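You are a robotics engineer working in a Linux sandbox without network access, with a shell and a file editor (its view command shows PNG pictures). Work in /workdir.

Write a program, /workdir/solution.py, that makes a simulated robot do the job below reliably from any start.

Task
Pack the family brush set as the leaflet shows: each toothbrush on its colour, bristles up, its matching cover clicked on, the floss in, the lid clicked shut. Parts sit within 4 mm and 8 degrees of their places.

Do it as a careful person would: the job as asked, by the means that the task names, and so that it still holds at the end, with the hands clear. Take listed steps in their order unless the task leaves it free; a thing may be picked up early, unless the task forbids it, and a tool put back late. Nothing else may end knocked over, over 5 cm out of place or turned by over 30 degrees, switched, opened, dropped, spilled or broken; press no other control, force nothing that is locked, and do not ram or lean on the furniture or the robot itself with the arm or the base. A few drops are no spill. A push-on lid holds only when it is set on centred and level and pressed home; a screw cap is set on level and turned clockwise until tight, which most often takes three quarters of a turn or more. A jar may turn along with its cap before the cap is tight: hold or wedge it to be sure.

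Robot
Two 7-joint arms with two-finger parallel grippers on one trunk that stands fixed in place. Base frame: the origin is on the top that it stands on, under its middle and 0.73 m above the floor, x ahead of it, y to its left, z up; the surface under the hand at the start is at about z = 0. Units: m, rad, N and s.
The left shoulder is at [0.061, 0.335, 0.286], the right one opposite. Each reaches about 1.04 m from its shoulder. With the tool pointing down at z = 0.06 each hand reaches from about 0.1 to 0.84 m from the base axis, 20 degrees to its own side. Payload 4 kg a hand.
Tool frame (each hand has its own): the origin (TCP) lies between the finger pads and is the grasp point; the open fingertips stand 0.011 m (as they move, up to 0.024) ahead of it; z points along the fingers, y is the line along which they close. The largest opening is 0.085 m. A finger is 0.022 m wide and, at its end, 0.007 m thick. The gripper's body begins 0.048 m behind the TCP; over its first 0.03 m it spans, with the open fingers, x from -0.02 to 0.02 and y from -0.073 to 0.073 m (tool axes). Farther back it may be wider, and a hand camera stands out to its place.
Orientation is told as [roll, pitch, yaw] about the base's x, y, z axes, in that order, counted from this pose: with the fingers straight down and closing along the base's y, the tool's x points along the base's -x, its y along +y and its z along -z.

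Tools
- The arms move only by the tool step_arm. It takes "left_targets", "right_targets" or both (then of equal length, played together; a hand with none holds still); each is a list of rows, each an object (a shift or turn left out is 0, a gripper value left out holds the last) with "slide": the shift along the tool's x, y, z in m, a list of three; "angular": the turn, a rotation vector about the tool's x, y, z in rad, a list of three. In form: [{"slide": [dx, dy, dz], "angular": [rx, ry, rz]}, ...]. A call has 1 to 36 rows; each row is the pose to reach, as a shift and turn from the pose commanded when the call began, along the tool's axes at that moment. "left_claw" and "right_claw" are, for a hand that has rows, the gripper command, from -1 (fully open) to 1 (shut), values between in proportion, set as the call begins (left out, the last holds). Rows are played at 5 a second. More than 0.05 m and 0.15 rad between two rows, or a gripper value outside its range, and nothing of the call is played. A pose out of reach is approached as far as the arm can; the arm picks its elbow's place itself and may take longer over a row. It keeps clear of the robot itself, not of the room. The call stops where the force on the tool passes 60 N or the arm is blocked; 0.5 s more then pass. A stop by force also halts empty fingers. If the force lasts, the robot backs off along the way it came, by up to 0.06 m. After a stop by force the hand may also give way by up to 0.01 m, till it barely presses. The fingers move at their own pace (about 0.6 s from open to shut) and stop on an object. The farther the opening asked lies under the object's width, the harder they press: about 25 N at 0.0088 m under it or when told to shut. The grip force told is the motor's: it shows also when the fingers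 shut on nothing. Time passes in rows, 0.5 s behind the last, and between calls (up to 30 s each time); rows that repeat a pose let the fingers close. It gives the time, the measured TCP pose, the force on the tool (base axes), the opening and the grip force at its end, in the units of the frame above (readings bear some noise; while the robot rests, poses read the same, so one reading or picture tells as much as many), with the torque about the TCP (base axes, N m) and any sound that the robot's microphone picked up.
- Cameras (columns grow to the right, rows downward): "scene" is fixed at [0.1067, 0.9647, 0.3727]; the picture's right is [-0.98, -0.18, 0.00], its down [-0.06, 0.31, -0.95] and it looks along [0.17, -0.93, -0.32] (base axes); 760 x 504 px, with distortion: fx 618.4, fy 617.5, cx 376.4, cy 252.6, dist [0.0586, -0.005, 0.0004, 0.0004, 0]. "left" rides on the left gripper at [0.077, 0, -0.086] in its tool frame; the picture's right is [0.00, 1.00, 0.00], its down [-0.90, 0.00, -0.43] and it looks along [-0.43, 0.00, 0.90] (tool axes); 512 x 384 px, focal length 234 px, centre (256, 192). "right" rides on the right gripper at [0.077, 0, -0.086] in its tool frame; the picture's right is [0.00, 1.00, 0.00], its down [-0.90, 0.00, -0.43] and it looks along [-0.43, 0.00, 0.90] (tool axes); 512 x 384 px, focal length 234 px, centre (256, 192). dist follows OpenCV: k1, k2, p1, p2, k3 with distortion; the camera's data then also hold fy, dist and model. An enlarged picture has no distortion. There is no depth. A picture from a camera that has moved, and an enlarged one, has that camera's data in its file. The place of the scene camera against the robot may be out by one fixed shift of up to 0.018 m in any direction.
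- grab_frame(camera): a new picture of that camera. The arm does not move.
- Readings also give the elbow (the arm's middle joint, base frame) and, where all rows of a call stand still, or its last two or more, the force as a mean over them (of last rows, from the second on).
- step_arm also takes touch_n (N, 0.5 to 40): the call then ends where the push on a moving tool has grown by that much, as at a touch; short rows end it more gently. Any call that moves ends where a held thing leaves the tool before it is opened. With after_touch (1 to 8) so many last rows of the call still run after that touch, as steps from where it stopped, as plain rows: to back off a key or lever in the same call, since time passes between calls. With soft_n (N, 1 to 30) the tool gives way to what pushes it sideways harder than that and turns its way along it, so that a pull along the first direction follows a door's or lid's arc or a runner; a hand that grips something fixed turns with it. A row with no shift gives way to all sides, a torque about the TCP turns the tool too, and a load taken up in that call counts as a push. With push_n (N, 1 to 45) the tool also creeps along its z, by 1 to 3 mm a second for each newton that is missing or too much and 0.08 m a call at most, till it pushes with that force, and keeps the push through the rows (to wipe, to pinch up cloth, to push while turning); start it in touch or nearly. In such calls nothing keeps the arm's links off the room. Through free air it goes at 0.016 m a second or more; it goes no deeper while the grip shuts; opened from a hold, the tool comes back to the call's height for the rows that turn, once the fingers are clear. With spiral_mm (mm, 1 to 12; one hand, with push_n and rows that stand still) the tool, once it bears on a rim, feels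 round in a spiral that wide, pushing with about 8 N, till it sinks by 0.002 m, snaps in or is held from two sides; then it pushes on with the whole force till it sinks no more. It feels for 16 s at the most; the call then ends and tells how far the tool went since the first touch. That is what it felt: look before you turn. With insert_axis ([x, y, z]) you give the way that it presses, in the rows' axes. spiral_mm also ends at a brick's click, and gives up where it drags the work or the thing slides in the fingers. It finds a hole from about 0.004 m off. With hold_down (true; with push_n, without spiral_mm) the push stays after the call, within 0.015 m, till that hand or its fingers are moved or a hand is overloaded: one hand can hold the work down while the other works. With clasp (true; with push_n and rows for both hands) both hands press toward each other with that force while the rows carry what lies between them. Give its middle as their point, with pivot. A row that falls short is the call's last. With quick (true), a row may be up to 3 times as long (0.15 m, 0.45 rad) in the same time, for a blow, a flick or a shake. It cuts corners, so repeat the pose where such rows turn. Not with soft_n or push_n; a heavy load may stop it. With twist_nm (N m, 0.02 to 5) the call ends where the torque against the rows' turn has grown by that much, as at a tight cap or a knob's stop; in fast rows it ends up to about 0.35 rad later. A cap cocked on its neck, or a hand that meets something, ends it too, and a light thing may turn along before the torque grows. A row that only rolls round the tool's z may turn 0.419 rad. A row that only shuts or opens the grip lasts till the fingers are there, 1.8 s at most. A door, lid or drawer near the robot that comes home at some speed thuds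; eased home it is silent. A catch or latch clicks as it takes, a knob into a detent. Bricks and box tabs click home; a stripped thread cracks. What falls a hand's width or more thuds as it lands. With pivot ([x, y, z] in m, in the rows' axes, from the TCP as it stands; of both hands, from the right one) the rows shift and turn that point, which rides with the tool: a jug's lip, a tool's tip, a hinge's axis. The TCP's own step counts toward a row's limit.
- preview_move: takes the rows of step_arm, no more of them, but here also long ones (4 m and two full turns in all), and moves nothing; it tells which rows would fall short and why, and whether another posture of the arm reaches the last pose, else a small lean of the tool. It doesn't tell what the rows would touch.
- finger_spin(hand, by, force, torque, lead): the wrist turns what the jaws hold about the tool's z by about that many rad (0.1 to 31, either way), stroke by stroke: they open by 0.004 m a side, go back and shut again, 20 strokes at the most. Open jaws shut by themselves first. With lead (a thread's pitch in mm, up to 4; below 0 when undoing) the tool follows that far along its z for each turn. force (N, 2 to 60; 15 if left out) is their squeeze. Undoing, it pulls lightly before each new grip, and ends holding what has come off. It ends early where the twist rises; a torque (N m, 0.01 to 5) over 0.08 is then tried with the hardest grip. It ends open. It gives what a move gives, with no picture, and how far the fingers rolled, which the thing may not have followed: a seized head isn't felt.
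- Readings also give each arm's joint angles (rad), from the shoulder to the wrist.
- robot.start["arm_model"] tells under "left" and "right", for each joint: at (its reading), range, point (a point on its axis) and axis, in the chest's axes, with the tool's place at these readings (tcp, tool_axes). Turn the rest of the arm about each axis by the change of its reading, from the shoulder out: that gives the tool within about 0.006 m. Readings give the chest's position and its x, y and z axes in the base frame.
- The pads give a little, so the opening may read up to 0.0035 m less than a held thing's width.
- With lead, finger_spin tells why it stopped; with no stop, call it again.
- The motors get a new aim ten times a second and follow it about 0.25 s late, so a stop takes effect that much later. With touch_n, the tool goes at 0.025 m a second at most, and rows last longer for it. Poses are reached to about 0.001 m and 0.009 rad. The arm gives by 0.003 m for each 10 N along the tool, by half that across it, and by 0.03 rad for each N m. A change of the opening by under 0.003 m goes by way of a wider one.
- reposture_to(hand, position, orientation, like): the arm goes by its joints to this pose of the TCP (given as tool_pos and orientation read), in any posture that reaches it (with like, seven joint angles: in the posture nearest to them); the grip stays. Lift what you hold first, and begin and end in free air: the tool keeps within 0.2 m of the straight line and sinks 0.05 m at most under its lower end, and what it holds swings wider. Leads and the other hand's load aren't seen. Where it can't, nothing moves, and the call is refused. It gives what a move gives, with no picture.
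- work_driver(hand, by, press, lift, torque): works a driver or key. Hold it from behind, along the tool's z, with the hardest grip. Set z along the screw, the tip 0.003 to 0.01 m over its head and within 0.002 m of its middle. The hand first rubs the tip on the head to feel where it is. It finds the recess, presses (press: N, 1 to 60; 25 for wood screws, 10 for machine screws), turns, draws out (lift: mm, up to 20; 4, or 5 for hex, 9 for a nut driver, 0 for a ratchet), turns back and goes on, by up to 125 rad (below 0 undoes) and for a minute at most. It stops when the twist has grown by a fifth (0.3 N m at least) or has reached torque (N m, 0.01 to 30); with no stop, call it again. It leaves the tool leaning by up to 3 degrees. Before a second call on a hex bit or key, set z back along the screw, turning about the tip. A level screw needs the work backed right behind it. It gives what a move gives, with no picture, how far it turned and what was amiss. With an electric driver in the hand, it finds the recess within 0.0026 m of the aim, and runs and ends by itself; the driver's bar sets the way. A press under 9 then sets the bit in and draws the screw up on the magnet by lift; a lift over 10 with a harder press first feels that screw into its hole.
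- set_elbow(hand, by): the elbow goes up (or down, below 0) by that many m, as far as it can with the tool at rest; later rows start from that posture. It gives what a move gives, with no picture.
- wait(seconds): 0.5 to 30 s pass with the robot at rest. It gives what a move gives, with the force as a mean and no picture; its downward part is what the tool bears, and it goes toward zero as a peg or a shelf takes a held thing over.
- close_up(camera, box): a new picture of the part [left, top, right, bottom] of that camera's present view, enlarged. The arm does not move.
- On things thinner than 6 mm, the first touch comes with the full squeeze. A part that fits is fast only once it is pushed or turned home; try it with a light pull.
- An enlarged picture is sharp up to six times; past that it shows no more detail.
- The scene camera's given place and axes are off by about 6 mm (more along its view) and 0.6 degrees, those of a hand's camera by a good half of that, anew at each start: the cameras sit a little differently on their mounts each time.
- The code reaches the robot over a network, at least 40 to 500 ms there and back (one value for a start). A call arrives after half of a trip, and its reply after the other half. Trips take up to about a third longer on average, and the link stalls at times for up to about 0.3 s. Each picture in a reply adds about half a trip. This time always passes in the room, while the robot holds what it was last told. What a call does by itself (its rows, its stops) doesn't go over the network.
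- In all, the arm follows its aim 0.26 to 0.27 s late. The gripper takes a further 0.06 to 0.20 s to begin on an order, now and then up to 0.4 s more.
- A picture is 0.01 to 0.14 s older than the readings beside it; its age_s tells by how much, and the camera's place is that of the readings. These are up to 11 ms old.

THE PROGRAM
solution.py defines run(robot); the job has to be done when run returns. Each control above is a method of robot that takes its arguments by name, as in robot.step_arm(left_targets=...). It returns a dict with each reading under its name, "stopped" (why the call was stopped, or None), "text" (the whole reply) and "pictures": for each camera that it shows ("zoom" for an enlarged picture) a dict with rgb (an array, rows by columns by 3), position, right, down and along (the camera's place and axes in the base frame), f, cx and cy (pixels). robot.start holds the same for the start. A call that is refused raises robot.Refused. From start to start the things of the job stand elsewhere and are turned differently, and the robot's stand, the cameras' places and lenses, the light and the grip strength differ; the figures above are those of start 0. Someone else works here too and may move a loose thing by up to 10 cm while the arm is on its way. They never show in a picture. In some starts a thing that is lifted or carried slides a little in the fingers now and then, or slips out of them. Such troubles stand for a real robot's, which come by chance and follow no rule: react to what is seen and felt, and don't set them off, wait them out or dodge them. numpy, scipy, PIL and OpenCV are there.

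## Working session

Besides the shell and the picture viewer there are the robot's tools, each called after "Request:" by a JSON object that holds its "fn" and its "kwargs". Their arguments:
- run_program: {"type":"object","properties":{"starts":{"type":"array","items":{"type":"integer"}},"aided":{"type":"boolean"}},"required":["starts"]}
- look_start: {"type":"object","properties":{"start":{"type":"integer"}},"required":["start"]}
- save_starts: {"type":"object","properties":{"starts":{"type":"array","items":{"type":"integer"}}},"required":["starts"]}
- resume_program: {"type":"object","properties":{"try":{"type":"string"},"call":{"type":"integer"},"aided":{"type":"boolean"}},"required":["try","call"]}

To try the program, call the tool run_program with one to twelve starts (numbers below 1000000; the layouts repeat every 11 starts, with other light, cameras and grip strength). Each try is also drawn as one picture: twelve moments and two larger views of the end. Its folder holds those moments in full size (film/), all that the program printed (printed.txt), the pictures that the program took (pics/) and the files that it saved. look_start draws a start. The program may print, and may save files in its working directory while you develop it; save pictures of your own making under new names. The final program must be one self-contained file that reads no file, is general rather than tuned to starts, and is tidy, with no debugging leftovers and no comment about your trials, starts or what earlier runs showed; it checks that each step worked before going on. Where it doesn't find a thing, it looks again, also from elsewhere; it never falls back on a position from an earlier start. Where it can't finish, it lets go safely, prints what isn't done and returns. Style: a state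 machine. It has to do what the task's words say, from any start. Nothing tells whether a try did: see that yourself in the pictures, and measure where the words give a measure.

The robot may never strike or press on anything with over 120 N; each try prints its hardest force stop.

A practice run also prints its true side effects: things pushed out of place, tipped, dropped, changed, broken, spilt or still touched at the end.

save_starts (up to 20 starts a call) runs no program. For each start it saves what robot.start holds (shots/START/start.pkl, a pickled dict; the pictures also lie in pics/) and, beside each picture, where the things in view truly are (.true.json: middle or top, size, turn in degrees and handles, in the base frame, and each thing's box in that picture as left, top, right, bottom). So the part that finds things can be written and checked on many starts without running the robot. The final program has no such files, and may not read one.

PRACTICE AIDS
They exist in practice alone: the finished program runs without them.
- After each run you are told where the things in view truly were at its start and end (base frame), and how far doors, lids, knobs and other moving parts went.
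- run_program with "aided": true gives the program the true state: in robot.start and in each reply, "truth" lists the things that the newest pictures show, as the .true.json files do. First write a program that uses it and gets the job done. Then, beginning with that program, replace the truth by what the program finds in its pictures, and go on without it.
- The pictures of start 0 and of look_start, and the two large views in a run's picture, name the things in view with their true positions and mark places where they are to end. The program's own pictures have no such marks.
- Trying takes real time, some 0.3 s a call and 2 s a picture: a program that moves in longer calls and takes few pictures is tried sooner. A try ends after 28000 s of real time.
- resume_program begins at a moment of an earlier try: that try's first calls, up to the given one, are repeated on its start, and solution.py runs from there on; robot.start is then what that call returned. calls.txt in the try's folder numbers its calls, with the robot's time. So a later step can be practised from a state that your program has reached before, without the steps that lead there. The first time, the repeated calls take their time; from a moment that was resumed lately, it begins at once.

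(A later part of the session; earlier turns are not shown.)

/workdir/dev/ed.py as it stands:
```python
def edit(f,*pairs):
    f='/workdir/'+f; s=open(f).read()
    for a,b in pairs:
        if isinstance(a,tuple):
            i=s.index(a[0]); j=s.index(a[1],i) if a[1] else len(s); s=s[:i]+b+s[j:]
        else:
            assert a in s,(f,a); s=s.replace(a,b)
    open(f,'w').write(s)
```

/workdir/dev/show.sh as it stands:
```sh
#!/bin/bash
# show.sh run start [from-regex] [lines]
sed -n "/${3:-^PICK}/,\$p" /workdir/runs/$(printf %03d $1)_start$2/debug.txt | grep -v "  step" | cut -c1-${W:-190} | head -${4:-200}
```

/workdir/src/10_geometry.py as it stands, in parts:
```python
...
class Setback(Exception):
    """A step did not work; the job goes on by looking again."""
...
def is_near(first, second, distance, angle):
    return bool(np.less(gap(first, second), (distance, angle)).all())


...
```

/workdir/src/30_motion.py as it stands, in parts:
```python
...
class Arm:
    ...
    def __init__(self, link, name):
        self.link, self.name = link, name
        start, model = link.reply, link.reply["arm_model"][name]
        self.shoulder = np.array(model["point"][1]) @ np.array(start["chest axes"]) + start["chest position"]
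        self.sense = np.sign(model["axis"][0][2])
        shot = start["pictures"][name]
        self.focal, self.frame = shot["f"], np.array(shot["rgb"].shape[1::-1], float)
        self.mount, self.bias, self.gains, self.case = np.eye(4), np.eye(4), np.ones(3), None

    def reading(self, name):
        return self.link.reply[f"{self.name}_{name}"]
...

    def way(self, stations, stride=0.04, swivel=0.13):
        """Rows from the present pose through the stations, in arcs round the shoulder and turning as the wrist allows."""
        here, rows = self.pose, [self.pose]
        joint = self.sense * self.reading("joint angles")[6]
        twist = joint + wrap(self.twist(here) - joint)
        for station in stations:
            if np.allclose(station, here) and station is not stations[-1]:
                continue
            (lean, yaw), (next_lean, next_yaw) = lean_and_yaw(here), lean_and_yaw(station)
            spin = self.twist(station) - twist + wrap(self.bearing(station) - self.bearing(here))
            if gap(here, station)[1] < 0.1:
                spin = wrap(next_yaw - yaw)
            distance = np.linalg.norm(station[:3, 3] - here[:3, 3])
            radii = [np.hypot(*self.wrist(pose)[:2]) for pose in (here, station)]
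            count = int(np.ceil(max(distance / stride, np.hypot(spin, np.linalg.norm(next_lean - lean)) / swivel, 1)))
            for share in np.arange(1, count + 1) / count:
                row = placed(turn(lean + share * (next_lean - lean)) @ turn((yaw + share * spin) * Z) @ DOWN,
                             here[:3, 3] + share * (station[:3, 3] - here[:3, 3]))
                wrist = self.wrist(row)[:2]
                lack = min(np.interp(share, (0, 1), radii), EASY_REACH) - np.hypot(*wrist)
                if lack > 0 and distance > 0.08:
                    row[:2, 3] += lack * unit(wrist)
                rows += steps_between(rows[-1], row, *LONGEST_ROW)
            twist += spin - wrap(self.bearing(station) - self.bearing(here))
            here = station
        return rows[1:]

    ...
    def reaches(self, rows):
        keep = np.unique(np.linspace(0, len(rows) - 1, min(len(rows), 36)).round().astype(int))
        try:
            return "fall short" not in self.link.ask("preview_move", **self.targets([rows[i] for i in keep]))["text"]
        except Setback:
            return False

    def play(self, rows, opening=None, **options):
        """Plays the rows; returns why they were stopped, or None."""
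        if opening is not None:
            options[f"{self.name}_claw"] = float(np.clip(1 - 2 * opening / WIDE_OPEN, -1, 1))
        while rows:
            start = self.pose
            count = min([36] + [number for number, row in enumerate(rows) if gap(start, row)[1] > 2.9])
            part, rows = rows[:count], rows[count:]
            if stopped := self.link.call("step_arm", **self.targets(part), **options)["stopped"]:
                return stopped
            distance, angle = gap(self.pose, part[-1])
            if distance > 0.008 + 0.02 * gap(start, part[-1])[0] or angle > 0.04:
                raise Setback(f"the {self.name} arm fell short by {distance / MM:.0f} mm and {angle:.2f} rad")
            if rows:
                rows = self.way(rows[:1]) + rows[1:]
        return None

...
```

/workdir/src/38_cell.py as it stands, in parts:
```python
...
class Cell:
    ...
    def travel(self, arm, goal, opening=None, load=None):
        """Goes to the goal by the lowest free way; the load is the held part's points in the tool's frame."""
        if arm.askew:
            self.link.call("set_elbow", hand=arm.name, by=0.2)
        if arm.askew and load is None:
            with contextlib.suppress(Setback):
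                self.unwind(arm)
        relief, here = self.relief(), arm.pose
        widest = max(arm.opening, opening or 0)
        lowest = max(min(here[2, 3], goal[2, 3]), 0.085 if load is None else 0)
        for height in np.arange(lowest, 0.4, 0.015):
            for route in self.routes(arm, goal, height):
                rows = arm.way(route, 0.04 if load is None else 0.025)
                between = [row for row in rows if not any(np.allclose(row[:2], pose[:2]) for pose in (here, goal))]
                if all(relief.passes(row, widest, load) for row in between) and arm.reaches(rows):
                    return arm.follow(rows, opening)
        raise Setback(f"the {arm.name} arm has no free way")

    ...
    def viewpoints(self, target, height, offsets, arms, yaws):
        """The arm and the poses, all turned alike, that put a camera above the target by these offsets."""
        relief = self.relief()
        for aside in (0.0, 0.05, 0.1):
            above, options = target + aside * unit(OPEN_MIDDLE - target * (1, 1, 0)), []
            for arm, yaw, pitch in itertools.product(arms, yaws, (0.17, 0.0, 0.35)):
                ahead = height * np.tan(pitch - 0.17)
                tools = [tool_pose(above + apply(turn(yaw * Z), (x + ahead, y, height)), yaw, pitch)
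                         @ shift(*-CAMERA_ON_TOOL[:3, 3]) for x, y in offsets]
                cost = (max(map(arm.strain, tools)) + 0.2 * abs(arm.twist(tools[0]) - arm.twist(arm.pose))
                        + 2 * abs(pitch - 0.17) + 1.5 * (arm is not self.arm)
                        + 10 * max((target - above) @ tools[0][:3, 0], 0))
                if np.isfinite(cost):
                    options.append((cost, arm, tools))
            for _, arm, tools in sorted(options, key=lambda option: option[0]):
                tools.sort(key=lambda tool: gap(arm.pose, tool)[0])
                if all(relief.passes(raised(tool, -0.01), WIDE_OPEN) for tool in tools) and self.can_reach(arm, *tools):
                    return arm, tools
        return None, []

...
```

View /tmp/ends.png

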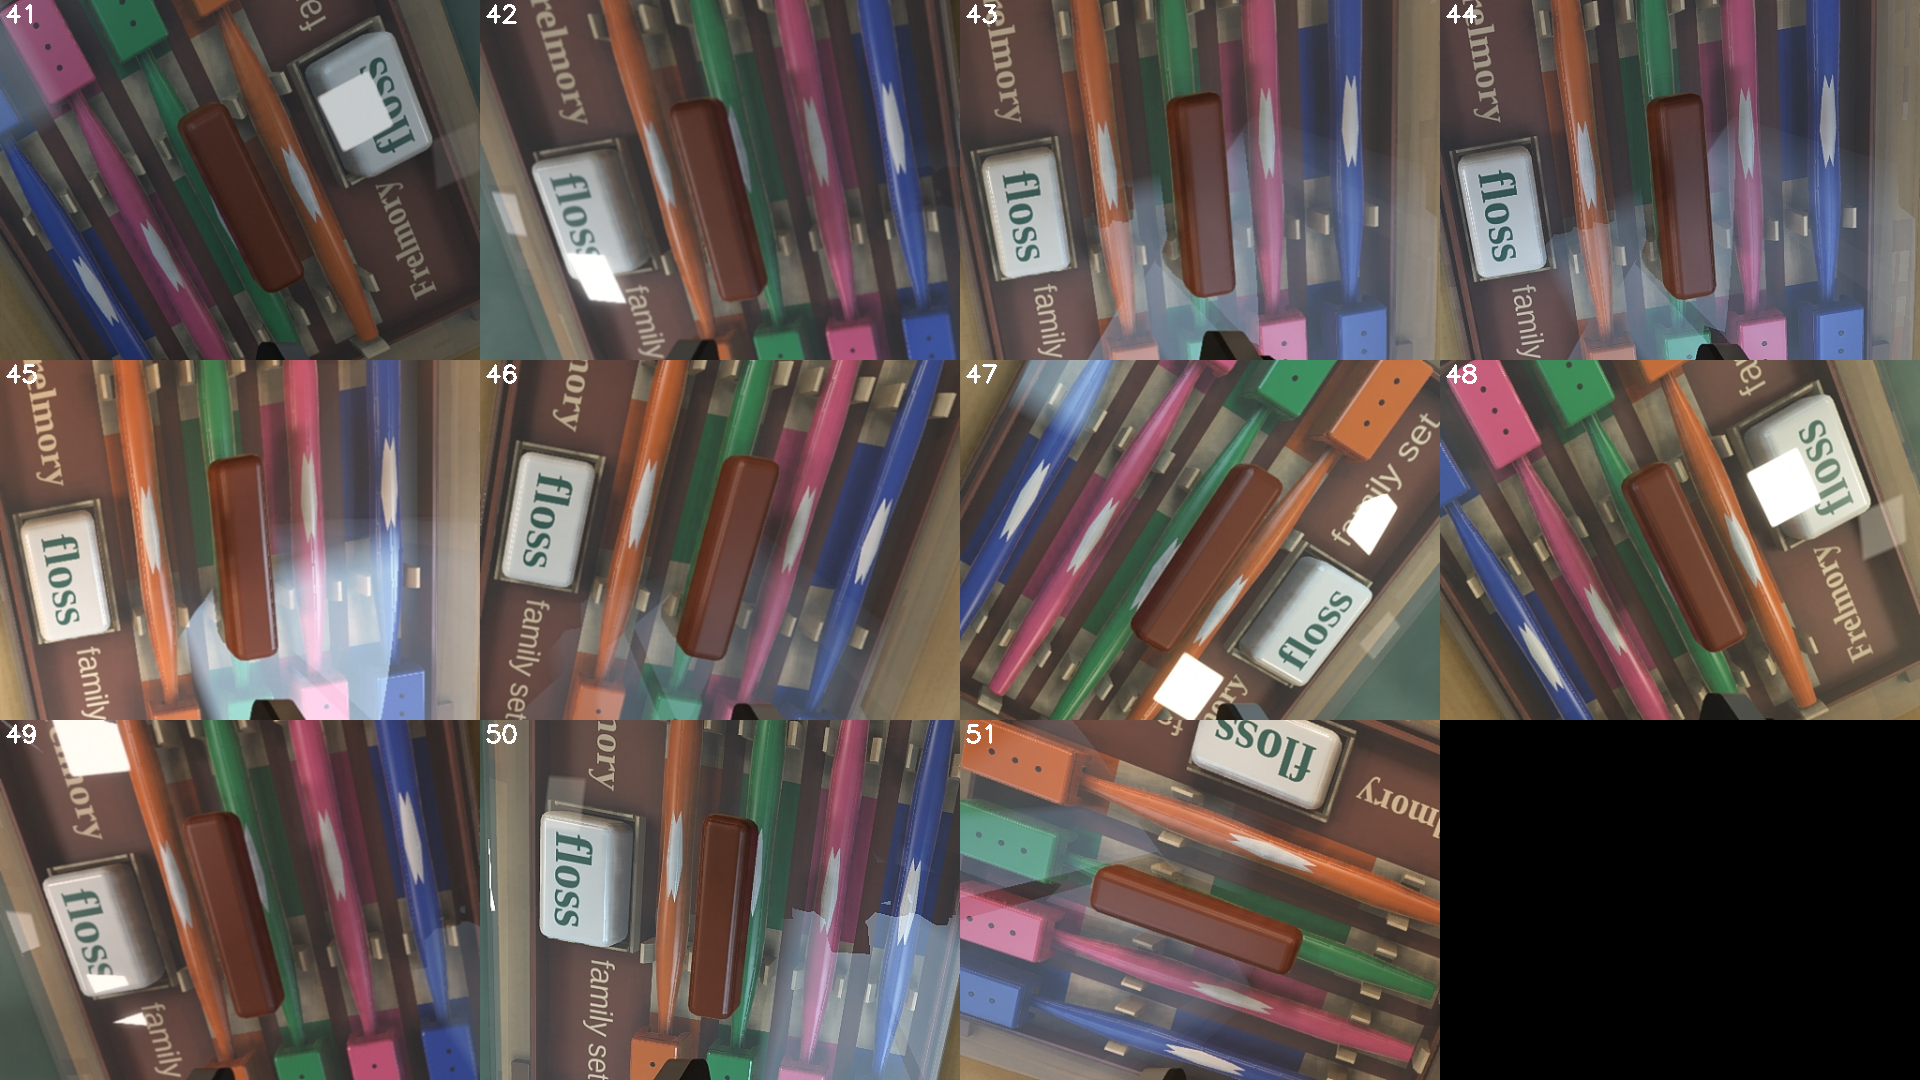

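```bash
cd /workdir && grep -v "  step" runs/033_start106/debug.txt | sed -n 1,30p | cut -c1-220; echo ...; grep -c preview runs/033_start106/debug.txt; sed -n 80,200p runs/034_start51/calls.txt | awk '{printf "%s:%s ", $1, $4} END {print ""}' | sed 's/preview_move/p/g; s/step_arm/S/g'; grep -l "no free way" runs/0[23]*/printed.txt
```

```text
SURVEY  call 0 t 0
   unwind right [-0.473, 0.272, 0.846, 1.58, -0.213, 1.377, 0.232] [-1.077, 0.23, 0.045, 1.552, -0.01, 1.365, 0.014] 5
CALIBRATE  call 22 t 38
  calibrated right 7 [-1.   0.5  1.6] [4.1 2.4 0.4] [225.8 119.8   0.3] yaw -0.0 tilt 0.0 0.994
   unwind left [-0.271, 0.206, -0.709, 2.234, 0.016, 0.874, 2.368] [-1.07, 0.229, 0.058, 1.552, -0.016, 1.363, 0.021] 10
  calibrated left 6 [-1.6 -0.3 -7.2] [-2.3 -1.   5.1] [224.6 119.8   0.1] yaw 0.0 tilt 0.0 0.996
SEARCH orange brush call 86 t 132
   unwind left [1.126, 0.03, 0.96, 2.382, 0.086, 0.894, -2.67] [-1.068, 0.223, 0.052, 1.56, -0.01, 1.354, 0.012] 11
   examine orange brush pics [17, 18, 19] [264.1 378.8  25.5] yaw 90.0 tilt 0.0 share 0.89/917 TRUE [265. 379.  26.] yaw -90.0 tilt 0
SEARCH green brush call 101 t 156
      preview 104 ['right_targets'] (row 32: the arm would meet the other arm; short by 0.014 m and 0.0 rad; another posture of the arm reaches the last pos
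   unwind right [-0.576, 0.262, 0.702, 1.566, -0.166, 1.381, 0.182] [-1.091, 0.225, 0.03, 1.559, -0.01, 1.354, 0.012] 4
      preview 114 ['right_targets'] (row 3: the arm would meet the other arm; short by 0.019 m and 0.0 rad; no clear posture reaches the last pose from here
      preview 115 ['right_targets'] (row 9: the arm would meet the other arm; short by 0.019 m and 0.0 rad; no clear posture reaches the last pose from here
      preview 116 ['right_targets'] (row 4: the arm would meet the other arm; short by 0.019 m and 0.0 rad; no clear posture reaches the last pose from here
      preview 117 ['right_targets'] (row 10: the arm would meet the other arm; short by 0.018 m and 0.0 rad; no clear posture reaches the last pose from her
      preview 118 ['right_targets'] (row 4: the arm would meet the other arm; short by 0.017 m and 0.0 rad; no clear posture reaches the last pose from here
      preview 119 ['right_targets'] (row 10: the arm would meet the other arm; short by 0.017 m and 0.0 rad; no clear posture reaches the last pose from her
      preview 120 ['right_targets'] (row 5: the arm would meet the other arm; short by 0.016 m and 0.0 rad; no clear posture reaches the last pose from here
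      preview 121 ['right_targets'] (row 11: the arm would meet the other arm; short by 0.014 m and 0.0 rad; no clear posture reaches the last pose from her
      preview 122 ['right_targets'] (row 5: the arm would meet the other arm; short by 0.009 m and 0.0 rad; no clear posture reaches the last pose from here
      preview 123 ['right_targets'] (row 11: the arm would meet the other arm; short by 0.007 m and 0.0 rad; no clear posture reaches the last pose from her
      preview 124 ['right_targets'] (row 6: the arm would meet the other arm; short by 0.031 m and 0.0 rad; no clear posture reaches the last pose from here
      preview 125 ['right_targets'] (row 12: the arm would meet the other arm; short by 0.031 m and 0.0 rad; no clear posture reaches the last pose from her
      preview 126 ['right_targets'] (row 7: the arm would meet the other arm; short by 0.009 m and 0.0 rad; no clear posture reaches the last pose from here
      preview 127 ['right_targets'] (row 13: the arm would meet the other arm; short by 0.009 m and 0.0 rad; no clear posture reaches the last pose from her
      preview 128 ['right_targets'] (row 8: the arm would meet the other arm; short by 0.033 m and 0.0 rad; no clear posture reaches the last pose from here
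      preview 129 ['right_targets'] (row 14: the arm would meet the other arm; short by 0.033 m and 0.0 rad; no clear posture reaches the last pose from her
      preview 130 ['right_targets'] (row 8: the arm would meet the other arm; short by 0.028 m and 0.0 rad; no clear posture reaches the last pose from here
      preview 131 ['right_targets'] (row 14: the arm would meet the other arm; short by 0.028 m and 0.0 rad; no clear posture reaches the last pose from her
...
45
80:p 81:S 82:close_up 83:set_elbow 84:p 85:S 86:reposture_to 87:p 88:S 89:close_up 90:set_elbow 91:p 92:S 93:close_up 94:p 95:S 96:p 97:p 98:set_elbow 99:p 100:S 101:reposture_to 102:p 103:S 104:close_up 105:set_elbow 106:p 107:p 108:p 109:p 110:p 111:p 112:p 113:p 114:p 115:p 116:p 117:p 118:p 119:p 120:p 121:p 122:p 123:p 124:p 125:p 126:p 127:p 128:p 129:p 130:p 131:p 132:p 133:p 134:p 135:p 136:p 137:p 138:p 139:p 140:S 141:p 142:p 143:p 144:p 145:p 146:S 147:close_up 148:p 149:p 150:p 151:p 152:p 153:p 154:p 155:p 156:p 157:p 158:p 159:p 160:p 161:p 162:p 163:p 164:p 165:p 166:p 167:p 168:p 169:p 170:p 171:p 172:p 173:p 174:p 175:p 176:p 177:p 178:p 179:p 180:p 181:p 182:S 183:p 184:p 185:p 186:p 187:p 188:p 189:S 190:close_up 191:p 192:S 193:close_up 194:p 195:S 196:close_up 197:p 198:p 199:S 200:close_up 
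runs/030_start38/printed.txt
runs/032_start7/printed.txt
runs/033_start106/printed.txt
runs/034_start51/printed.txt
```

```bash
cd /workdir && cat > /tmp/e1.py <<'E'
from ed import edit
edit('src/30_motion.py',
("""        self.mount, self.bias, self.gains, self.case = np.eye(4), np.eye(4), np.ones(3), None
""","""        self.mount, self.bias, self.gains, self.case = np.eye(4), np.eye(4), np.ones(3), None
        self.dead_ends = []     # poses of the tool to which no way was found
"""),
("""    def way(self, stations,""","""    def shuns(self, tool):
        return any(is_near(tool, dead_end, 0.05, 0.5) for dead_end in self.dead_ends)

    def way(self, stations,"""))
edit('src/38_cell.py',
("""        raise Setback(f"the {arm.name} arm has no free way")""","""        arm.dead_ends.append(goal)
        raise Setback(f"the {arm.name} arm has no free way")"""),
("""                if np.isfinite(cost):
                    options.append""","""                if np.isfinite(cost) and not any(map(arm.shuns, tools)):
                    options.append"""))
E
./py /tmp/e1.py && ./build && diff -r src keep/src_d
```

```text
diff -r src/30_motion.py keep/src_d/30_motion.py
77d76
<         self.dead_ends = []     # poses of the tool to which no way was found
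140,142d138
< 
<     def shuns(self, tool):
<         return any(is_near(tool, dead_end, 0.05, 0.5) for dead_end in self.dead_ends)
diff -r src/38_cell.py keep/src_d/38_cell.py
91d90
<         arm.dead_ends.append(goal)
115c114
<                 if np.isfinite(cost) and not any(map(arm.shuns, tools)):
---
>                 if np.isfinite(cost):
```

Request:
{"fn": "run_program", "kwargs": {"starts": [62,73,84,52,53,54,55,56,57,58,59,60]}}

```text
start 62: the program ran to its end; ended at 910 s after 801 calls; force stops 0; side effects: none; picture: runs/035_start62/film.png
truly, at the start (base frame, m): blue toothbrush middle [0.215, 0.379, 0.026], turned -90.0 degrees; pink toothbrush middle [0.315, 0.379, 0.026], turned -90.0 degrees; green toothbrush middle [0.165, 0.379, 0.026], turned -90.0 degrees; orange toothbrush middle [0.265, 0.379, 0.026], turned -90.0 degrees; floss dispenser middle [0.382, 0.339, 0.019], turned -115.0 degrees; blue head cover middle [0.411, 0.175, 0.013], turned 35.0 degrees; pink head cover middle [0.359, -0.025, 0.017], turned 151.0 degrees; green head cover middle [0.414, 0.127, 0.011], turned -44.0 degrees; orange head cover middle [0.372, 0.456, 0.017], turned -44.0 degrees; brush case lid middle [0.193, -0.116, 0.032], turned -169.0 degrees; brush set leaflet middle [0.557, 0.148, 0.133], turned -87.0 degrees; brush set board middle [0.26, 0.12, 0.012], turned -90.0 degrees; brush case middle [0.225, 0.12, 0.019], turned -90.0 degrees; slip printer middle [0.375, 0.89, 0.064], turned -90.0 degrees; blue plug middle [0.208, 0.822, 0.006], turned -90.0 degrees
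truly, at the end (base frame, m): blue toothbrush middle [0.288, 0.119, 0.026], turned -90.0 degrees; pink toothbrush middle [0.258, 0.118, 0.026], turned -90.0 degrees; green toothbrush middle [0.228, 0.12, 0.026], turned -91.0 degrees; orange toothbrush middle [0.198, 0.118, 0.026], turned -90.0 degrees; floss dispenser middle [0.163, 0.119, 0.023], turned -90.0 degrees; blue head cover middle [0.287, 0.042, 0.028], turned -91.0 degrees; pink head cover middle [0.258, 0.041, 0.028], turned -90.0 degrees; green head cover middle [0.227, 0.043, 0.028], turned 90.0 degrees; orange head cover middle [0.198, 0.041, 0.028], turned 90.0 degrees; brush case lid middle [0.225, 0.119, 0.036], turned -90.0 degrees
Could not find a part and measure how it lies (green brush): the right arm has no free way
Could not take it (orange cover): the fingers closed to 0.0 mm
Could not put it in its place and press it home (green cover): stopped in row 13 (left hand): the held thing left the tool; the commanded pose is now the measured one
The set is packed and the lid has clicked shut.

start 73: the program ran to its end; ended at 1048 s after 911 calls; force stops 0; side effects: none; picture: runs/035_start73/film.png
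truly, at the start (base frame, m): blue toothbrush middle [0.215, 0.379, 0.026], turned -90.0 degrees; pink toothbrush middle [0.315, 0.379, 0.026], turned -90.0 degrees; green toothbrush middle [0.165, 0.379, 0.026], turned -90.0 degrees; orange toothbrush middle [0.265, 0.379, 0.026], turned -90.0 degrees; floss dispenser middle [0.382, 0.339, 0.019], turned -115.0 degrees; blue head cover middle [0.411, 0.175, 0.013], turned 35.0 degrees; pink head cover middle [0.359, -0.025, 0.017], turned 151.0 degrees; green head cover middle [0.414, 0.127, 0.011], turned -44.0 degrees; orange head cover middle [0.372, 0.456, 0.017], turned -44.0 degrees; brush case lid middle [0.193, -0.116, 0.032], turned -169.0 degrees; brush set leaflet middle [0.557, 0.148, 0.133], turned -87.0 degrees; brush set board middle [0.26, 0.12, 0.012], turned -90.0 degrees; brush case middle [0.225, 0.12, 0.019], turned -90.0 degrees; slip printer middle [0.375, 0.89, 0.064], turned -90.0 degrees
truly, at the end (base frame, m): blue toothbrush middle [0.289, 0.12, 0.026], turned -90.0 degrees; pink toothbrush middle [0.259, 0.119, 0.026], turned -91.0 degrees; green toothbrush middle [0.228, 0.121, 0.026], turned -90.0 degrees; orange toothbrush middle [0.198, 0.12, 0.026], turned -90.0 degrees; floss dispenser middle [0.164, 0.121, 0.023], turned -90.0 degrees; blue head cover middle [0.289, 0.043, 0.028], turned -90.0 degrees; pink head cover middle [0.258, 0.043, 0.028], turned 90.0 degrees; green head cover middle [0.228, 0.044, 0.028], turned -90.0 degrees; orange head cover middle [0.198, 0.043, 0.028], turned -90.0 degrees; brush case lid middle [0.226, 0.121, 0.036], turned -90.0 degrees
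Could not find a part and measure how it lies (green brush): the right arm has no free way
Could not put it in its place and press it home (orange cover): stopped in row 17 (left hand): the held thing left the tool; the commanded pose is now the measured one
Could not make room for the hand (orange cover): no grip reaches it
The set is packed and the lid has clicked shut.

start 84: the program ran to its end; ended at 972 s after 762 calls; force stops 0; side effects: none; picture: runs/035_start84/film.png
truly, at the start (base frame, m): blue toothbrush middle [0.215, 0.379, 0.026], turned -90.0 degrees; pink toothbrush middle [0.315, 0.379, 0.026], turned -90.0 degrees; green toothbrush middle [0.165, 0.379, 0.026], turned -90.0 degrees; orange toothbrush middle [0.265, 0.379, 0.026], turned -90.0 degrees; floss dispenser middle [0.382, 0.339, 0.019], turned -115.0 degrees; blue head cover middle [0.411, 0.175, 0.013], turned 35.0 degrees; pink head cover middle [0.359, -0.025, 0.017], turned 151.0 degrees; green head cover middle [0.414, 0.127, 0.011], turned -44.0 degrees; orange head cover middle [0.372, 0.456, 0.017], turned -44.0 degrees; brush case lid middle [0.193, -0.116, 0.032], turned -169.0 degrees; brush set leaflet middle [0.557, 0.148, 0.133], turned -87.0 degrees; brush set board middle [0.26, 0.12, 0.012], turned -90.0 degrees; brush case middle [0.225, 0.12, 0.019], turned -90.0 degrees; slip printer middle [0.375, 0.89, 0.064], turned -90.0 degrees; blue plug middle [0.208, 0.822, 0.006], turned -90.0 degrees
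truly, at the end (base frame, m): blue toothbrush middle [0.288, 0.119, 0.026], turned -90.0 degrees; pink toothbrush middle [0.258, 0.119, 0.026], turned -90.0 degrees; green toothbrush middle [0.228, 0.118, 0.026], turned -90.0 degrees; orange toothbrush middle [0.197, 0.119, 0.026], turned -90.0 degrees; floss dispenser middle [0.164, 0.119, 0.023], turned -90.0 degrees; blue head cover middle [0.288, 0.042, 0.028], turned 90.0 degrees; pink head cover middle [0.257, 0.043, 0.028], turned 90.0 degrees; green head cover middle [0.228, 0.041, 0.028], turned 90.0 degrees; orange head cover middle [0.197, 0.042, 0.028], turned -90.0 degrees; brush case lid middle [0.225, 0.119, 0.036], turned 90.0 degrees; blue plug middle [0.208, 0.822, 0.006], turned -90.0 degrees; slip printer middle [0.375, 0.89, 0.064], turned -90.0 degrees
Could not find a part and measure how it lies (green brush): the right arm has no free way
Could not put it in its place and press it home (floss): stopped in row 10 (left hand): the held thing left the tool; the commanded pose is now the measured one
The set is packed and the lid has clicked shut.

start 52: the program ran to its end; ended at 841 s after 614 calls; force stops 0; side effects: none; picture: runs/035_start52/film.png
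truly, at the start (base frame, m): blue toothbrush middle [0.265, 0.329, 0.026], turned -90.0 degrees; pink toothbrush middle [0.365, 0.329, 0.026], turned -90.0 degrees; green toothbrush middle [0.215, 0.329, 0.026], turned -90.0 degrees; orange toothbrush middle [0.315, 0.329, 0.026], turned -90.0 degrees; floss dispenser middle [0.461, 0.148, 0.016], turned -103.0 degrees; blue head cover middle [0.412, 0.31, 0.017], turned -88.0 degrees; pink head cover middle [0.418, 0.415, 0.017], turned -43.0 degrees; green head cover middle [0.456, -0.058, 0.015], turned 45.0 degrees; orange head cover middle [0.439, -0.141, 0.017], turned -4.0 degrees; brush case lid middle [0.244, -0.273, 0.031], turned 80.0 degrees; brush set board middle [0.31, 0.07, 0.012], turned -90.0 degrees; brush case middle [0.275, 0.07, 0.019], turned -90.0 degrees; brush set leaflet middle [0.61, 0.146, 0.133], turned -90.0 degrees; slip printer middle [0.425, 0.84, 0.064], turned -90.0 degrees; blue plug middle [0.258, 0.772, 0.006], turned -90.0 degrees
truly, at the end (base frame, m): blue toothbrush middle [0.337, 0.069, 0.026], turned -90.0 degrees; pink toothbrush middle [0.307, 0.07, 0.026], turned -90.0 degrees; green toothbrush middle [0.277, 0.071, 0.026], turned -90.0 degrees; orange toothbrush middle [0.247, 0.069, 0.026], turned -90.0 degrees; floss dispenser middle [0.213, 0.071, 0.023], turned -90.0 degrees; blue head cover middle [0.337, -0.008, 0.028], turned -90.0 degrees; pink head cover middle [0.307, -0.006, 0.028], turned 89.0 degrees; green head cover middle [0.277, -0.006, 0.028], turned 90.0 degrees; orange head cover middle [0.247, -0.007, 0.028], turned 90.0 degrees; brush case lid middle [0.274, 0.071, 0.036], turned 90.0 degrees
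The set is packed and the lid has clicked shut.

start 53: the program ran to its end; ended at 732 s after 629 calls; force stops 0; side effects: none; picture: runs/035_start53/film.png
truly, at the start (base frame, m): blue toothbrush middle [0.265, 0.429, 0.026], turned -90.0 degrees; pink toothbrush middle [0.365, 0.429, 0.026], turned -90.0 degrees; green toothbrush middle [0.215, 0.429, 0.026], turned -90.0 degrees; orange toothbrush middle [0.315, 0.429, 0.026], turned -90.0 degrees; floss dispenser middle [0.108, 0.106, 0.009], turned 70.0 degrees; blue head cover middle [0.389, 0.308, 0.017], turned 94.0 degrees; pink head cover middle [0.435, 0.349, 0.017], turned 7.0 degrees; green head cover middle [0.398, -0.014, 0.017], turned -116.0 degrees; orange head cover middle [0.418, -0.081, 0.017], turned 27.0 degrees; brush case lid middle [0.241, -0.113, 0.032], turned -15.0 degrees; brush case middle [0.275, 0.17, 0.019], turned -90.0 degrees; brush set board middle [0.31, 0.17, 0.012], turned -90.0 degrees; brush set leaflet middle [0.598, 0.207, 0.133], turned -95.0 degrees; slip printer middle [0.425, 0.94, 0.064], turned -90.0 degrees; blue plug middle [0.258, 0.872, 0.006], turned -90.0 degrees
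truly, at the end (base frame, m): blue toothbrush middle [0.338, 0.169, 0.026], turned -90.0 degrees; pink toothbrush middle [0.308, 0.17, 0.026], turned -90.0 degrees; green toothbrush middle [0.278, 0.168, 0.026], turned -90.0 degrees; orange toothbrush middle [0.248, 0.169, 0.026], turned -90.0 degrees; floss dispenser middle [0.213, 0.168, 0.023], turned -90.0 degrees; blue head cover middle [0.339, 0.093, 0.028], turned 90.0 degrees; pink head cover middle [0.308, 0.093, 0.028], turned 89.0 degrees; green head cover middle [0.278, 0.091, 0.028], turned -90.0 degrees; orange head cover middle [0.247, 0.092, 0.028], turned -90.0 degrees; brush case lid middle [0.275, 0.169, 0.036], turned 90.0 degrees
Could not put it in its place and press it home (pink cover): stopped in row 4 (left hand): the held thing left the tool; the commanded pose is now the measured one
The set is packed and the lid has clicked shut.

start 54: the program ran to its end; ended at 912 s after 801 calls; force stops 0; side effects: none; picture: runs/035_start54/film.png
truly, at the start (base frame, m): blue toothbrush middle [0.265, 0.429, 0.026], turned -90.0 degrees; pink toothbrush middle [0.365, 0.429, 0.026], turned -90.0 degrees; green toothbrush middle [0.215, 0.429, 0.026], turned -90.0 degrees; orange toothbrush middle [0.315, 0.429, 0.026], turned -90.0 degrees; floss dispenser middle [0.172, 0.471, 0.019], turned 107.0 degrees; blue head cover middle [0.229, -0.144, 0.017], turned 131.0 degrees; pink head cover middle [0.465, 0.446, 0.011], turned -60.0 degrees; green head cover middle [0.435, 0.388, 0.017], turned -12.0 degrees; orange head cover middle [0.302, 0.038, 0.017], turned -13.0 degrees; brush case lid middle [0.358, -0.119, 0.032], turned -89.0 degrees; brush case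 middle [0.275, 0.17, 0.019], turned -90.0 degrees; brush set board middle [0.31, 0.17, 0.012], turned -90.0 degrees; brush set leaflet middle [0.613, 0.217, 0.133], turned -90.0 degrees; slip printer middle [0.425, 0.94, 0.064], turned -90.0 degrees
truly, at the end (base frame, m): blue toothbrush middle [0.339, 0.17, 0.026], turned -91.0 degrees; pink toothbrush middle [0.309, 0.17, 0.026], turned -91.0 degrees; green toothbrush middle [0.278, 0.17, 0.026], turned -90.0 degrees; orange toothbrush middle [0.249, 0.169, 0.026], turned -90.0 degrees; floss dispenser middle [0.214, 0.17, 0.023], turned -90.0 degrees; blue head cover middle [0.338, 0.094, 0.028], turned 89.0 degrees; pink head cover middle [0.308, 0.093, 0.028], turned 89.0 degrees; green head cover middle [0.278, 0.093, 0.028], turned -92.0 degrees; orange head cover middle [0.248, 0.093, 0.028], turned 90.0 degrees; brush case lid middle [0.276, 0.169, 0.036], turned 90.0 degrees; slip printer middle [0.425, 0.94, 0.064], turned -90.0 degrees
Could not put it in its place and press it home (blue brush): stopped in row 3 (left hand): the held thing left the tool; the commanded pose is now the measured one
The set is packed and the lid has clicked shut.

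start 55: the program ran to its end; ended at 808 s after 667 calls; force stops 0; side effects: none; picture: runs/035_start55/film.png
truly, at the start (base frame, m): blue toothbrush middle [0.265, 0.429, 0.026], turned -90.0 degrees; pink toothbrush middle [0.365, 0.429, 0.026], turned -90.0 degrees; green toothbrush middle [0.215, 0.429, 0.026], turned -90.0 degrees; orange toothbrush middle [0.315, 0.429, 0.026], turned -90.0 degrees; floss dispenser middle [0.433, 0.367, 0.019], turned -70.0 degrees; blue head cover middle [0.149, 0.122, 0.01], turned 140.0 degrees; pink head cover middle [0.456, 0.17, 0.015], turned 127.0 degrees; green head cover middle [0.417, 0.235, 0.017], turned 87.0 degrees; orange head cover middle [0.164, 0.023, 0.015], turned 177.0 degrees; brush case lid middle [0.345, -0.161, 0.032], turned 28.0 degrees; brush case middle [0.275, 0.17, 0.019], turned -90.0 degrees; brush set board middle [0.31, 0.17, 0.012], turned -90.0 degrees; brush set leaflet middle [0.606, 0.216, 0.133], turned -87.0 degrees; slip printer middle [0.425, 0.94, 0.064], turned -90.0 degrees; blue plug middle [0.258, 0.872, 0.006], turned -90.0 degrees
truly, at the end (base frame, m): blue toothbrush middle [0.338, 0.169, 0.026], turned -90.0 degrees; pink toothbrush middle [0.331, 0.012, 0.016], turned 0.0 degrees; green toothbrush middle [0.277, 0.169, 0.026], turned -90.0 degrees; orange toothbrush middle [0.247, 0.171, 0.026], turned -90.0 degrees; floss dispenser middle [0.433, 0.367, 0.019], turned -70.0 degrees; blue head cover middle [0.149, 0.122, 0.01], turned 140.0 degrees; pink head cover middle [0.294, 0.096, 0.024], turned 91.0 degrees; green head cover middle [0.277, 0.092, 0.028], turned -90.0 degrees; orange head cover middle [0.247, 0.094,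 0.028], turned 90.0 degrees; brush case lid middle [0.344, -0.165, 0.032], turned 28.0 degrees
Could not put it in its place and press it home (pink cover): stopped in row 14 (left hand): the held thing left the tool; the commanded pose is now the measured one
Could not make room for the hand (pink cover): no grip reaches it
Could not put it in its place and press it home (pink cover): stopped in row 13 (left hand): the held thing left the tool; the commanded pose is now the measured one
Could not make room for the hand (pink cover): no grip reaches it
Not packed: pink brush, pink cover, blue cover, floss, lid.

start 56: the program ran to its end; ended at 992 s after 679 calls; force stops 0; side effects: none; picture: runs/035_start56/film.png
truly, at the start (base frame, m): blue toothbrush middle [0.265, 0.429, 0.026], turned -90.0 degrees; pink toothbrush middle [0.365, 0.429, 0.026], turned -90.0 degrees; green toothbrush middle [0.215, 0.429, 0.026], turned -90.0 degrees; orange toothbrush middle [0.315, 0.429, 0.026], turned -90.0 degrees; floss dispenser middle [0.085, 0.231, 0.009], turned -175.0 degrees; blue head cover middle [0.42, 0.084, 0.017], turned 29.0 degrees; pink head cover middle [0.455, 0.171, 0.015], turned 133.0 degrees; green head cover middle [0.281, 0.304, 0.017], turned -176.0 degrees; orange head cover middle [0.428, 0.422, 0.017], turned 103.0 degrees; brush case lid middle [0.331, -0.159, 0.032], turned 30.0 degrees; brush set board middle [0.31, 0.17, 0.012], turned -90.0 degrees; brush case middle [0.275, 0.17, 0.019], turned -90.0 degrees; brush set leaflet middle [0.603, 0.283, 0.133], turned -88.0 degrees
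truly, at the end (base frame, m): blue toothbrush middle [0.338, 0.168, 0.026], turned -90.0 degrees; pink toothbrush middle [0.308, 0.17, 0.026], turned -90.0 degrees; green toothbrush middle [0.278, 0.167, 0.026], turned -90.0 degrees; orange toothbrush middle [0.248, 0.169, 0.026], turned -90.0 degrees; floss dispenser middle [0.214, 0.17, 0.023], turned -90.0 degrees; blue head cover middle [0.338, 0.091, 0.028], turned 90.0 degrees; pink head cover middle [0.308, 0.093, 0.028], turned -90.0 degrees; green head cover middle [0.278, 0.09, 0.028], turned -90.0 degrees; orange head cover middle [0.248, 0.092, 0.028], turned 90.0 degrees; brush case lid middle [0.275, 0.17, 0.036], turned 90.0 degrees; blue plug middle [0.258, 0.872, 0.006], turned -90.0 degrees; slip printer middle [0.425, 0.94, 0.064], turned -90.0 degrees
The set is packed and the lid has clicked shut.

start 57: the program ran to its end; ended at 911 s after 806 calls; force stops 0; side effects: none; picture: runs/035_start57/film.png
truly, at the start (base frame, m): blue toothbrush middle [0.265, 0.229, 0.026], turned -90.0 degrees; pink toothbrush middle [0.365, 0.229, 0.026], turned -90.0 degrees; green toothbrush middle [0.215, 0.229, 0.026], turned -90.0 degrees; orange toothbrush middle [0.315, 0.229, 0.026], turned -90.0 degrees; floss dispenser middle [0.47, 0.226, 0.015], turned 39.0 degrees; blue head cover middle [0.154, -0.023, 0.007], turned 69.0 degrees; green head cover middle [0.456, 0.048, 0.015], turned -33.0 degrees; orange head cover middle [0.447, -0.151, 0.017], turned 132.0 degrees; brush case lid middle [0.359, -0.33, 0.032], turned 94.0 degrees; brush set board middle [0.31, -0.03, 0.012], turned -90.0 degrees; brush case middle [0.275, -0.03, 0.019], turned -90.0 degrees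; brush set leaflet middle [0.612, -0.035, 0.133], turned -92.0 degrees; slip printer middle [0.425, 0.74, 0.064], turned -90.0 degrees; blue plug middle [0.258, 0.672, 0.006], turned -90.0 degrees
truly, at the end (base frame, m): blue toothbrush middle [0.337, -0.032, 0.026], turned -90.0 degrees; pink toothbrush middle [0.307, -0.031, 0.026], turned -90.0 degrees; green toothbrush middle [0.277, -0.034, 0.026], turned -90.0 degrees; orange toothbrush middle [0.247, -0.032, 0.026], turned -90.0 degrees; floss dispenser middle [0.213, -0.031, 0.023], turned -90.0 degrees; blue head cover middle [0.337, -0.109, 0.028], turned -90.0 degrees; pink head cover middle [0.307, -0.107, 0.028], turned -90.0 degrees; green head cover middle [0.276, -0.11, 0.028], turned -90.0 degrees; orange head cover middle [0.247, -0.109, 0.028], turned 90.0 degrees; brush case lid middle [0.274, -0.031, 0.036], turned -90.0 degrees; blue plug middle [0.258, 0.672, 0.006], turned -90.0 degrees; slip printer middle [0.425, 0.74, 0.064], turned -90.0 degrees
The set is packed and the lid has clicked shut.

start 58: the program ran to its end; ended at 826 s after 681 calls; force stops 0; side effects: none; picture: runs/035_start58/film.png
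truly, at the start (base frame, m): blue toothbrush middle [0.265, 0.229, 0.026], turned -90.0 degrees; pink toothbrush middle [0.365, 0.229, 0.026], turned -90.0 degrees; green toothbrush middle [0.215, 0.229, 0.026], turned -90.0 degrees; orange toothbrush middle [0.315, 0.229, 0.026], turned -90.0 degrees; blue head cover middle [0.455, -0.054, 0.015], turned -135.0 degrees; pink head cover middle [0.386, -0.226, 0.017], turned 69.0 degrees; green head cover middle [0.465, -0.226, 0.01], turned 110.0 degrees; orange head cover middle [0.466, 0.199, 0.01], turned 102.0 degrees; brush case lid middle [0.248, -0.38, 0.03], turned -164.0 degrees; brush set board middle [0.31, -0.03, 0.012], turned -90.0 degrees; brush case middle [0.275, -0.03, 0.019], turned -90.0 degrees; brush set leaflet middle [0.603, 0.039, 0.133], turned -94.0 degrees; slip printer middle [0.425, 0.74, 0.064], turned -90.0 degrees
truly, at the end (base frame, m): blue toothbrush middle [0.337, -0.032, 0.026], turned -90.0 degrees; pink toothbrush middle [0.307, -0.032, 0.026], turned -90.0 degrees; green toothbrush middle [0.277, -0.033, 0.026], turned -90.0 degrees; orange toothbrush middle [0.247, -0.031, 0.026], turned -90.0 degrees; floss dispenser middle [0.213, -0.031, 0.023], turned -90.0 degrees; blue head cover middle [0.337, -0.109, 0.028], turned -89.0 degrees; pink head cover middle [0.307, -0.109, 0.028], turned 90.0 degrees; green head cover middle [0.277, -0.109, 0.028], turned -90.0 degrees; orange head cover middle [0.248, -0.107, 0.028], turned -90.0 degrees; brush case lid middle [0.274, -0.031, 0.036], turned 90.0 degrees; slip printer middle [0.425, 0.74, 0.064], turned -90.0 degrees
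The set is packed and the lid has clicked shut.

start 59: the program ran to its end; ended at 607 s after 419 calls; force stops 0; side effects: none; picture: runs/035_start59/film.png
truly, at the start (base frame, m): blue toothbrush middle [0.265, 0.329, 0.026], turned -90.0 degrees; pink toothbrush middle [0.365, 0.329, 0.026], turned -90.0 degrees; green toothbrush middle [0.215, 0.329, 0.026], turned -90.0 degrees; orange toothbrush middle [0.315, 0.329, 0.026], turned -90.0 degrees; floss dispenser middle [0.413, 0.322, 0.019], turned -21.0 degrees; pink head cover middle [0.41, 0.134, 0.017], turned -144.0 degrees; green head cover middle [0.399, -0.046, 0.017], turned -47.0 degrees; orange head cover middle [0.428, 0.073, 0.017], turned -22.0 degrees; brush case lid middle [0.331, -0.205, 0.032], turned 104.0 degrees; slip printer middle [0.425, 0.84, 0.064], turned -90.0 degrees; brush set board middle [0.31, 0.07, 0.012], turned -90.0 degrees; brush case middle [0.275, 0.07, 0.019], turned -90.0 degrees; brush set leaflet middle [0.606, 0.052, 0.133], turned -91.0 degrees; blue plug middle [0.258, 0.772, 0.006], turned -90.0 degrees
truly, at the end (base frame, m): blue toothbrush middle [0.265, 0.329, 0.026], turned -90.0 degrees; pink toothbrush middle [0.365, 0.329, 0.026], turned -90.0 degrees; green toothbrush middle [0.278, 0.068, 0.026], turned -90.0 degrees; orange toothbrush middle [0.248, 0.069, 0.026], turned -90.0 degrees; floss dispenser middle [0.407, 0.353, 0.019], turned -13.0 degrees; blue head cover middle [0.184, -0.071, 0.017], turned 43.0 degrees; pink head cover middle [0.41, 0.134, 0.017], turned -144.0 degrees; green head cover middle [0.399, -0.046, 0.017], turned -47.0 degrees; orange head cover middle [0.428, 0.073, 0.017], turned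 -22.0 degrees; brush case lid middle [0.331, -0.205, 0.032], turned 104.0 degrees; slip printer middle [0.425, 0.84, 0.064], turned -90.0 degrees
Could not take it (pink brush): the fingers met something
Could not take it (pink brush): the fingers met something
Could not take it (pink brush): the fingers met something
Could not take it (pink brush): the fingers met something
Could not take it (pink brush): the fingers met something
Could not take it (pink brush): the fingers met something
Could not take it (pink brush): the fingers met something
Could not take it (pink brush): the fingers met something
Not packed: pink brush, blue brush, orange cover, green cover, pink cover, blue cover, floss, lid.

start 60: the program ran to its end; ended at 1048 s after 850 calls; force stops 0; side effects: none; picture: runs/035_start60/film.png
truly, at the start (base frame, m): blue toothbrush middle [0.265, 0.329, 0.026], turned -90.0 degrees; pink toothbrush middle [0.365, 0.329, 0.026], turned -90.0 degrees; green toothbrush middle [0.215, 0.329, 0.026], turned -90.0 degrees; orange toothbrush middle [0.315, 0.329, 0.026], turned -90.0 degrees; floss dispenser middle [0.161, 0.242, 0.017], turned -150.0 degrees; blue head cover middle [0.187, -0.12, 0.017], turned 5.0 degrees; pink head cover middle [0.181, 0.354, 0.017], turned -69.0 degrees; green head cover middle [0.334, 0.209, 0.017], turned -13.0 degrees; orange head cover middle [0.466, 0.192, 0.011], turned -65.0 degrees; brush case lid middle [0.36, -0.22, 0.032], turned -85.0 degrees; brush set board middle [0.31, 0.07, 0.012], turned -90.0 degrees; brush case middle [0.275, 0.07, 0.019], turned -90.0 degrees; brush set leaflet middle [0.61, 0.059, 0.133], turned -90.0 degrees; slip printer middle [0.425, 0.84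, 0.064], turned -90.0 degrees
truly, at the end (base frame, m): blue toothbrush middle [0.338, 0.068, 0.026], turned -90.0 degrees; pink toothbrush middle [0.309, 0.07, 0.026], turned -90.0 degrees; green toothbrush middle [0.278, 0.069, 0.026], turned -90.0 degrees; orange toothbrush middle [0.249, 0.067, 0.026], turned -90.0 degrees; floss dispenser middle [0.215, 0.068, 0.023], turned -90.0 degrees; blue head cover middle [0.338, -0.008, 0.028], turned -90.0 degrees; pink head cover middle [0.309, -0.007, 0.028], turned 89.0 degrees; green head cover middle [0.278, -0.008, 0.028], turned 90.0 degrees; orange head cover middle [0.249, -0.009, 0.028], turned -90.0 degrees; brush case lid middle [0.275, 0.069, 0.036], turned 90.0 degrees
Could not put it in its place and press it home (green cover): stopped in row 8 (left hand): the held thing left the tool; the commanded pose is now the measured one
Could not take it (green cover): it is no longer where it was
Could not put it in its place and press it home (green cover): stopped in row 12 (right hand): the held thing left the tool; the commanded pose is now the measured one
The set is packed and the lid has clicked shut.
```

```bash
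cd /workdir; W=220 dev/show.sh 35 59 'PICK green brush' 70
```

```text
PICK green brush call 226 t 329
   pick green brush pics [53] [ 0.4 -1.2 -0. ] rot [ 0.   0.  -0.1] share 0.88/269  bias [-1.1  0.6  0.5]
SEAT green brush call 234 t 348
   in hand: chosen [-0.6  0.  -0.1] rot [-0.   0.1  0. ] ['0.93', '0.92', '0.84', '0.76'] slid [-0.5  0.  -0.9] rot [0. 1. 0.] pic 54 est [279.1  68.4  54.3] yaw 89.9 tilt 0.1 
VERIFY green brush call 247 t 368
   verify green brush pics [55, 56, 57] seat[-1.5  0.5 -0.5] rot [-0.  -0.  -0.1] share 0.89/445 
   plan left cost 0.6 grip [ 5.  0. 18.] z [0.0, 0.0, -1.0] x [-1.0, 0.0, 0.0] w 12 open 28 SEAT (4 calls)
PICK pink brush call 262 t 388
   pick pink brush pics [58] [0.1 0.2 0. ] rot [0. 0. 0.] share 0.92/315  bias [ 0.2  1.1 -0.2]
!! Could not take it (pink brush): the fingers met something
RECOVER pink brush call 269 t 403
SEARCH pink brush call 271 t 406
   examine pink brush pics [59, 60, 61] [363.6 328.3  25.6] yaw 90.0 tilt 0.0 share 0.95/859 
   plan left cost 0.5 grip [16.  0. 16.] z [0.0, 0.0, -1.0] x [-1.0, 0.0, 0.0] w 12 open 22 SEAT (2 calls)
PICK pink brush call 283 t 414
   pick pink brush pics [62] [ 0.1 -0.1  0. ] rot [0. 0. 0.] share 0.93/338  bias [-0.1  1.2 -0.2]
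!! Could not take it (pink brush): the fingers met something
RECOVER pink brush call 289 t 427
SEARCH pink brush call 291 t 430
   examine pink brush pics [63, 64, 65] [363.6 328.2  26.1] yaw 90.0 tilt 0.0 share 0.96/861 
   plan left cost 0.6 grip [27.  0. 16.] z [0.0, 0.0, -1.0] x [-1.0, 0.0, 0.0] w 12 open 28 SEAT (2 calls)
PICK pink brush call 303 t 439
   pick pink brush pics [66] [ 0.4 -0.   0. ] rot [0. 0. 0.] share 0.95/329  bias [-0.1  1.4  0.1]
!! Could not take it (pink brush): the fingers met something
RECOVER pink brush call 309 t 452
SEARCH pink brush call 311 t 455
   examine pink brush pics [67, 68, 69] [363.7 328.1  25.7] yaw 90.0 tilt 0.0 share 0.95/858 
   plan left cost 0.8 grip [38.  0. 16.] z [0.0, 0.0, -1.0] x [-1.0, 0.0, 0.0] w 12 open 28 SEAT (2 calls)
PICK pink brush call 323 t 464
   pick pink brush pics [70] [ 0.5 -0.   0. ] rot [-0.  0. -0.] share 0.96/311  bias [ 0.3  1.  -0.1]
!! Could not take it (pink brush): the fingers met something
RECOVER pink brush call 329 t 476
SEARCH pink brush call 331 t 480
   examine pink brush pics [71, 72, 73] [363.8 328.2  26.1] yaw 90.1 tilt 0.0 share 0.96/854 
   plan left cost 0.9 grip [ 5.  0. 18.] z [0.0, 0.0, -1.0] x [1.0, -0.0, 0.0] w 12 open 28 SEAT (2 calls)
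PICK pink brush call 343 t 489
   pick pink brush pics [74] [ 0.1 -0.4  0. ] rot [ 0.   0.  -0.1] share 0.96/262  bias [-0.8 -1.2  0.1]
!! Could not take it (pink brush): the fingers met something
RECOVER pink brush call 350 t 507
SEARCH pink brush call 352 t 510
   examine pink brush pics [75, 76, 77] [363.8 328.   26.4] yaw 90.0 tilt 0.0 share 0.93/896 
   plan left cost 1.0 grip [ 5.  0. 18.] z [0.0, 0.0, -1.0] x [-1.0, 0.0, 0.0] w 12 open 28 SEAT (2 calls)
PICK pink brush call 364 t 519
   pick pink brush pics [78] [ 0.4  0.1 -0. ] rot [0. 0. 0.] share 0.92/314  bias [0.4 1.  0.3]
!! Could not take it (pink brush): the fingers met something
RECOVER pink brush call 371 t 536
SEARCH pink brush call 373 t 540
   examine pink brush pics [79, 80, 81] [363.6 328.3  26.5] yaw 90.0 tilt 0.0 share 0.95/857 
   plan left cost 1.1 grip [16.  0. 16.] z [0.0, 0.0, -1.0] x [1.0, -0.0, 0.0] w 12 open 22 SEAT (2 calls)
PICK pink brush call 385 t 548
   pick pink brush pics [82] [ 0.1 -0.5  0. ] rot [ 0.   0.  -0.1] share 0.98/257  bias [-0.6 -0.8 -0.3]
!! Could not take it (pink brush): the fingers met something
RECOVER pink brush call 392 t 566
SEARCH pink brush call 394 t 570
   examine pink brush pics [83, 84, 85] [363.8 328.   26.4] yaw 90.0 tilt 0.0 share 0.93/891 
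   plan left cost 1.2 grip [16.  0. 16.] z [0.0, 0.0, -1.0] x [-1.0, 0.0, 0.0] w 12 open 22 SEAT (2 calls)
PICK pink brush call 406 t 578
   pick pink brush pics [86] [0.4 0.  0. ] rot [0.  0.  0.1] share 0.94/346  bias [ 0.3  1.2 -0. ]
!! Could not take it (pink brush): the fingers met something
RECOVER pink brush call 413 t 596
FINISH pink brush call 415 t 599
!! Not packed: pink brush, blue brush, orange cover, green cover, pink cover, blue cover, floss, lid.
calls 419 pics 87 clock 607.0 real 663
```

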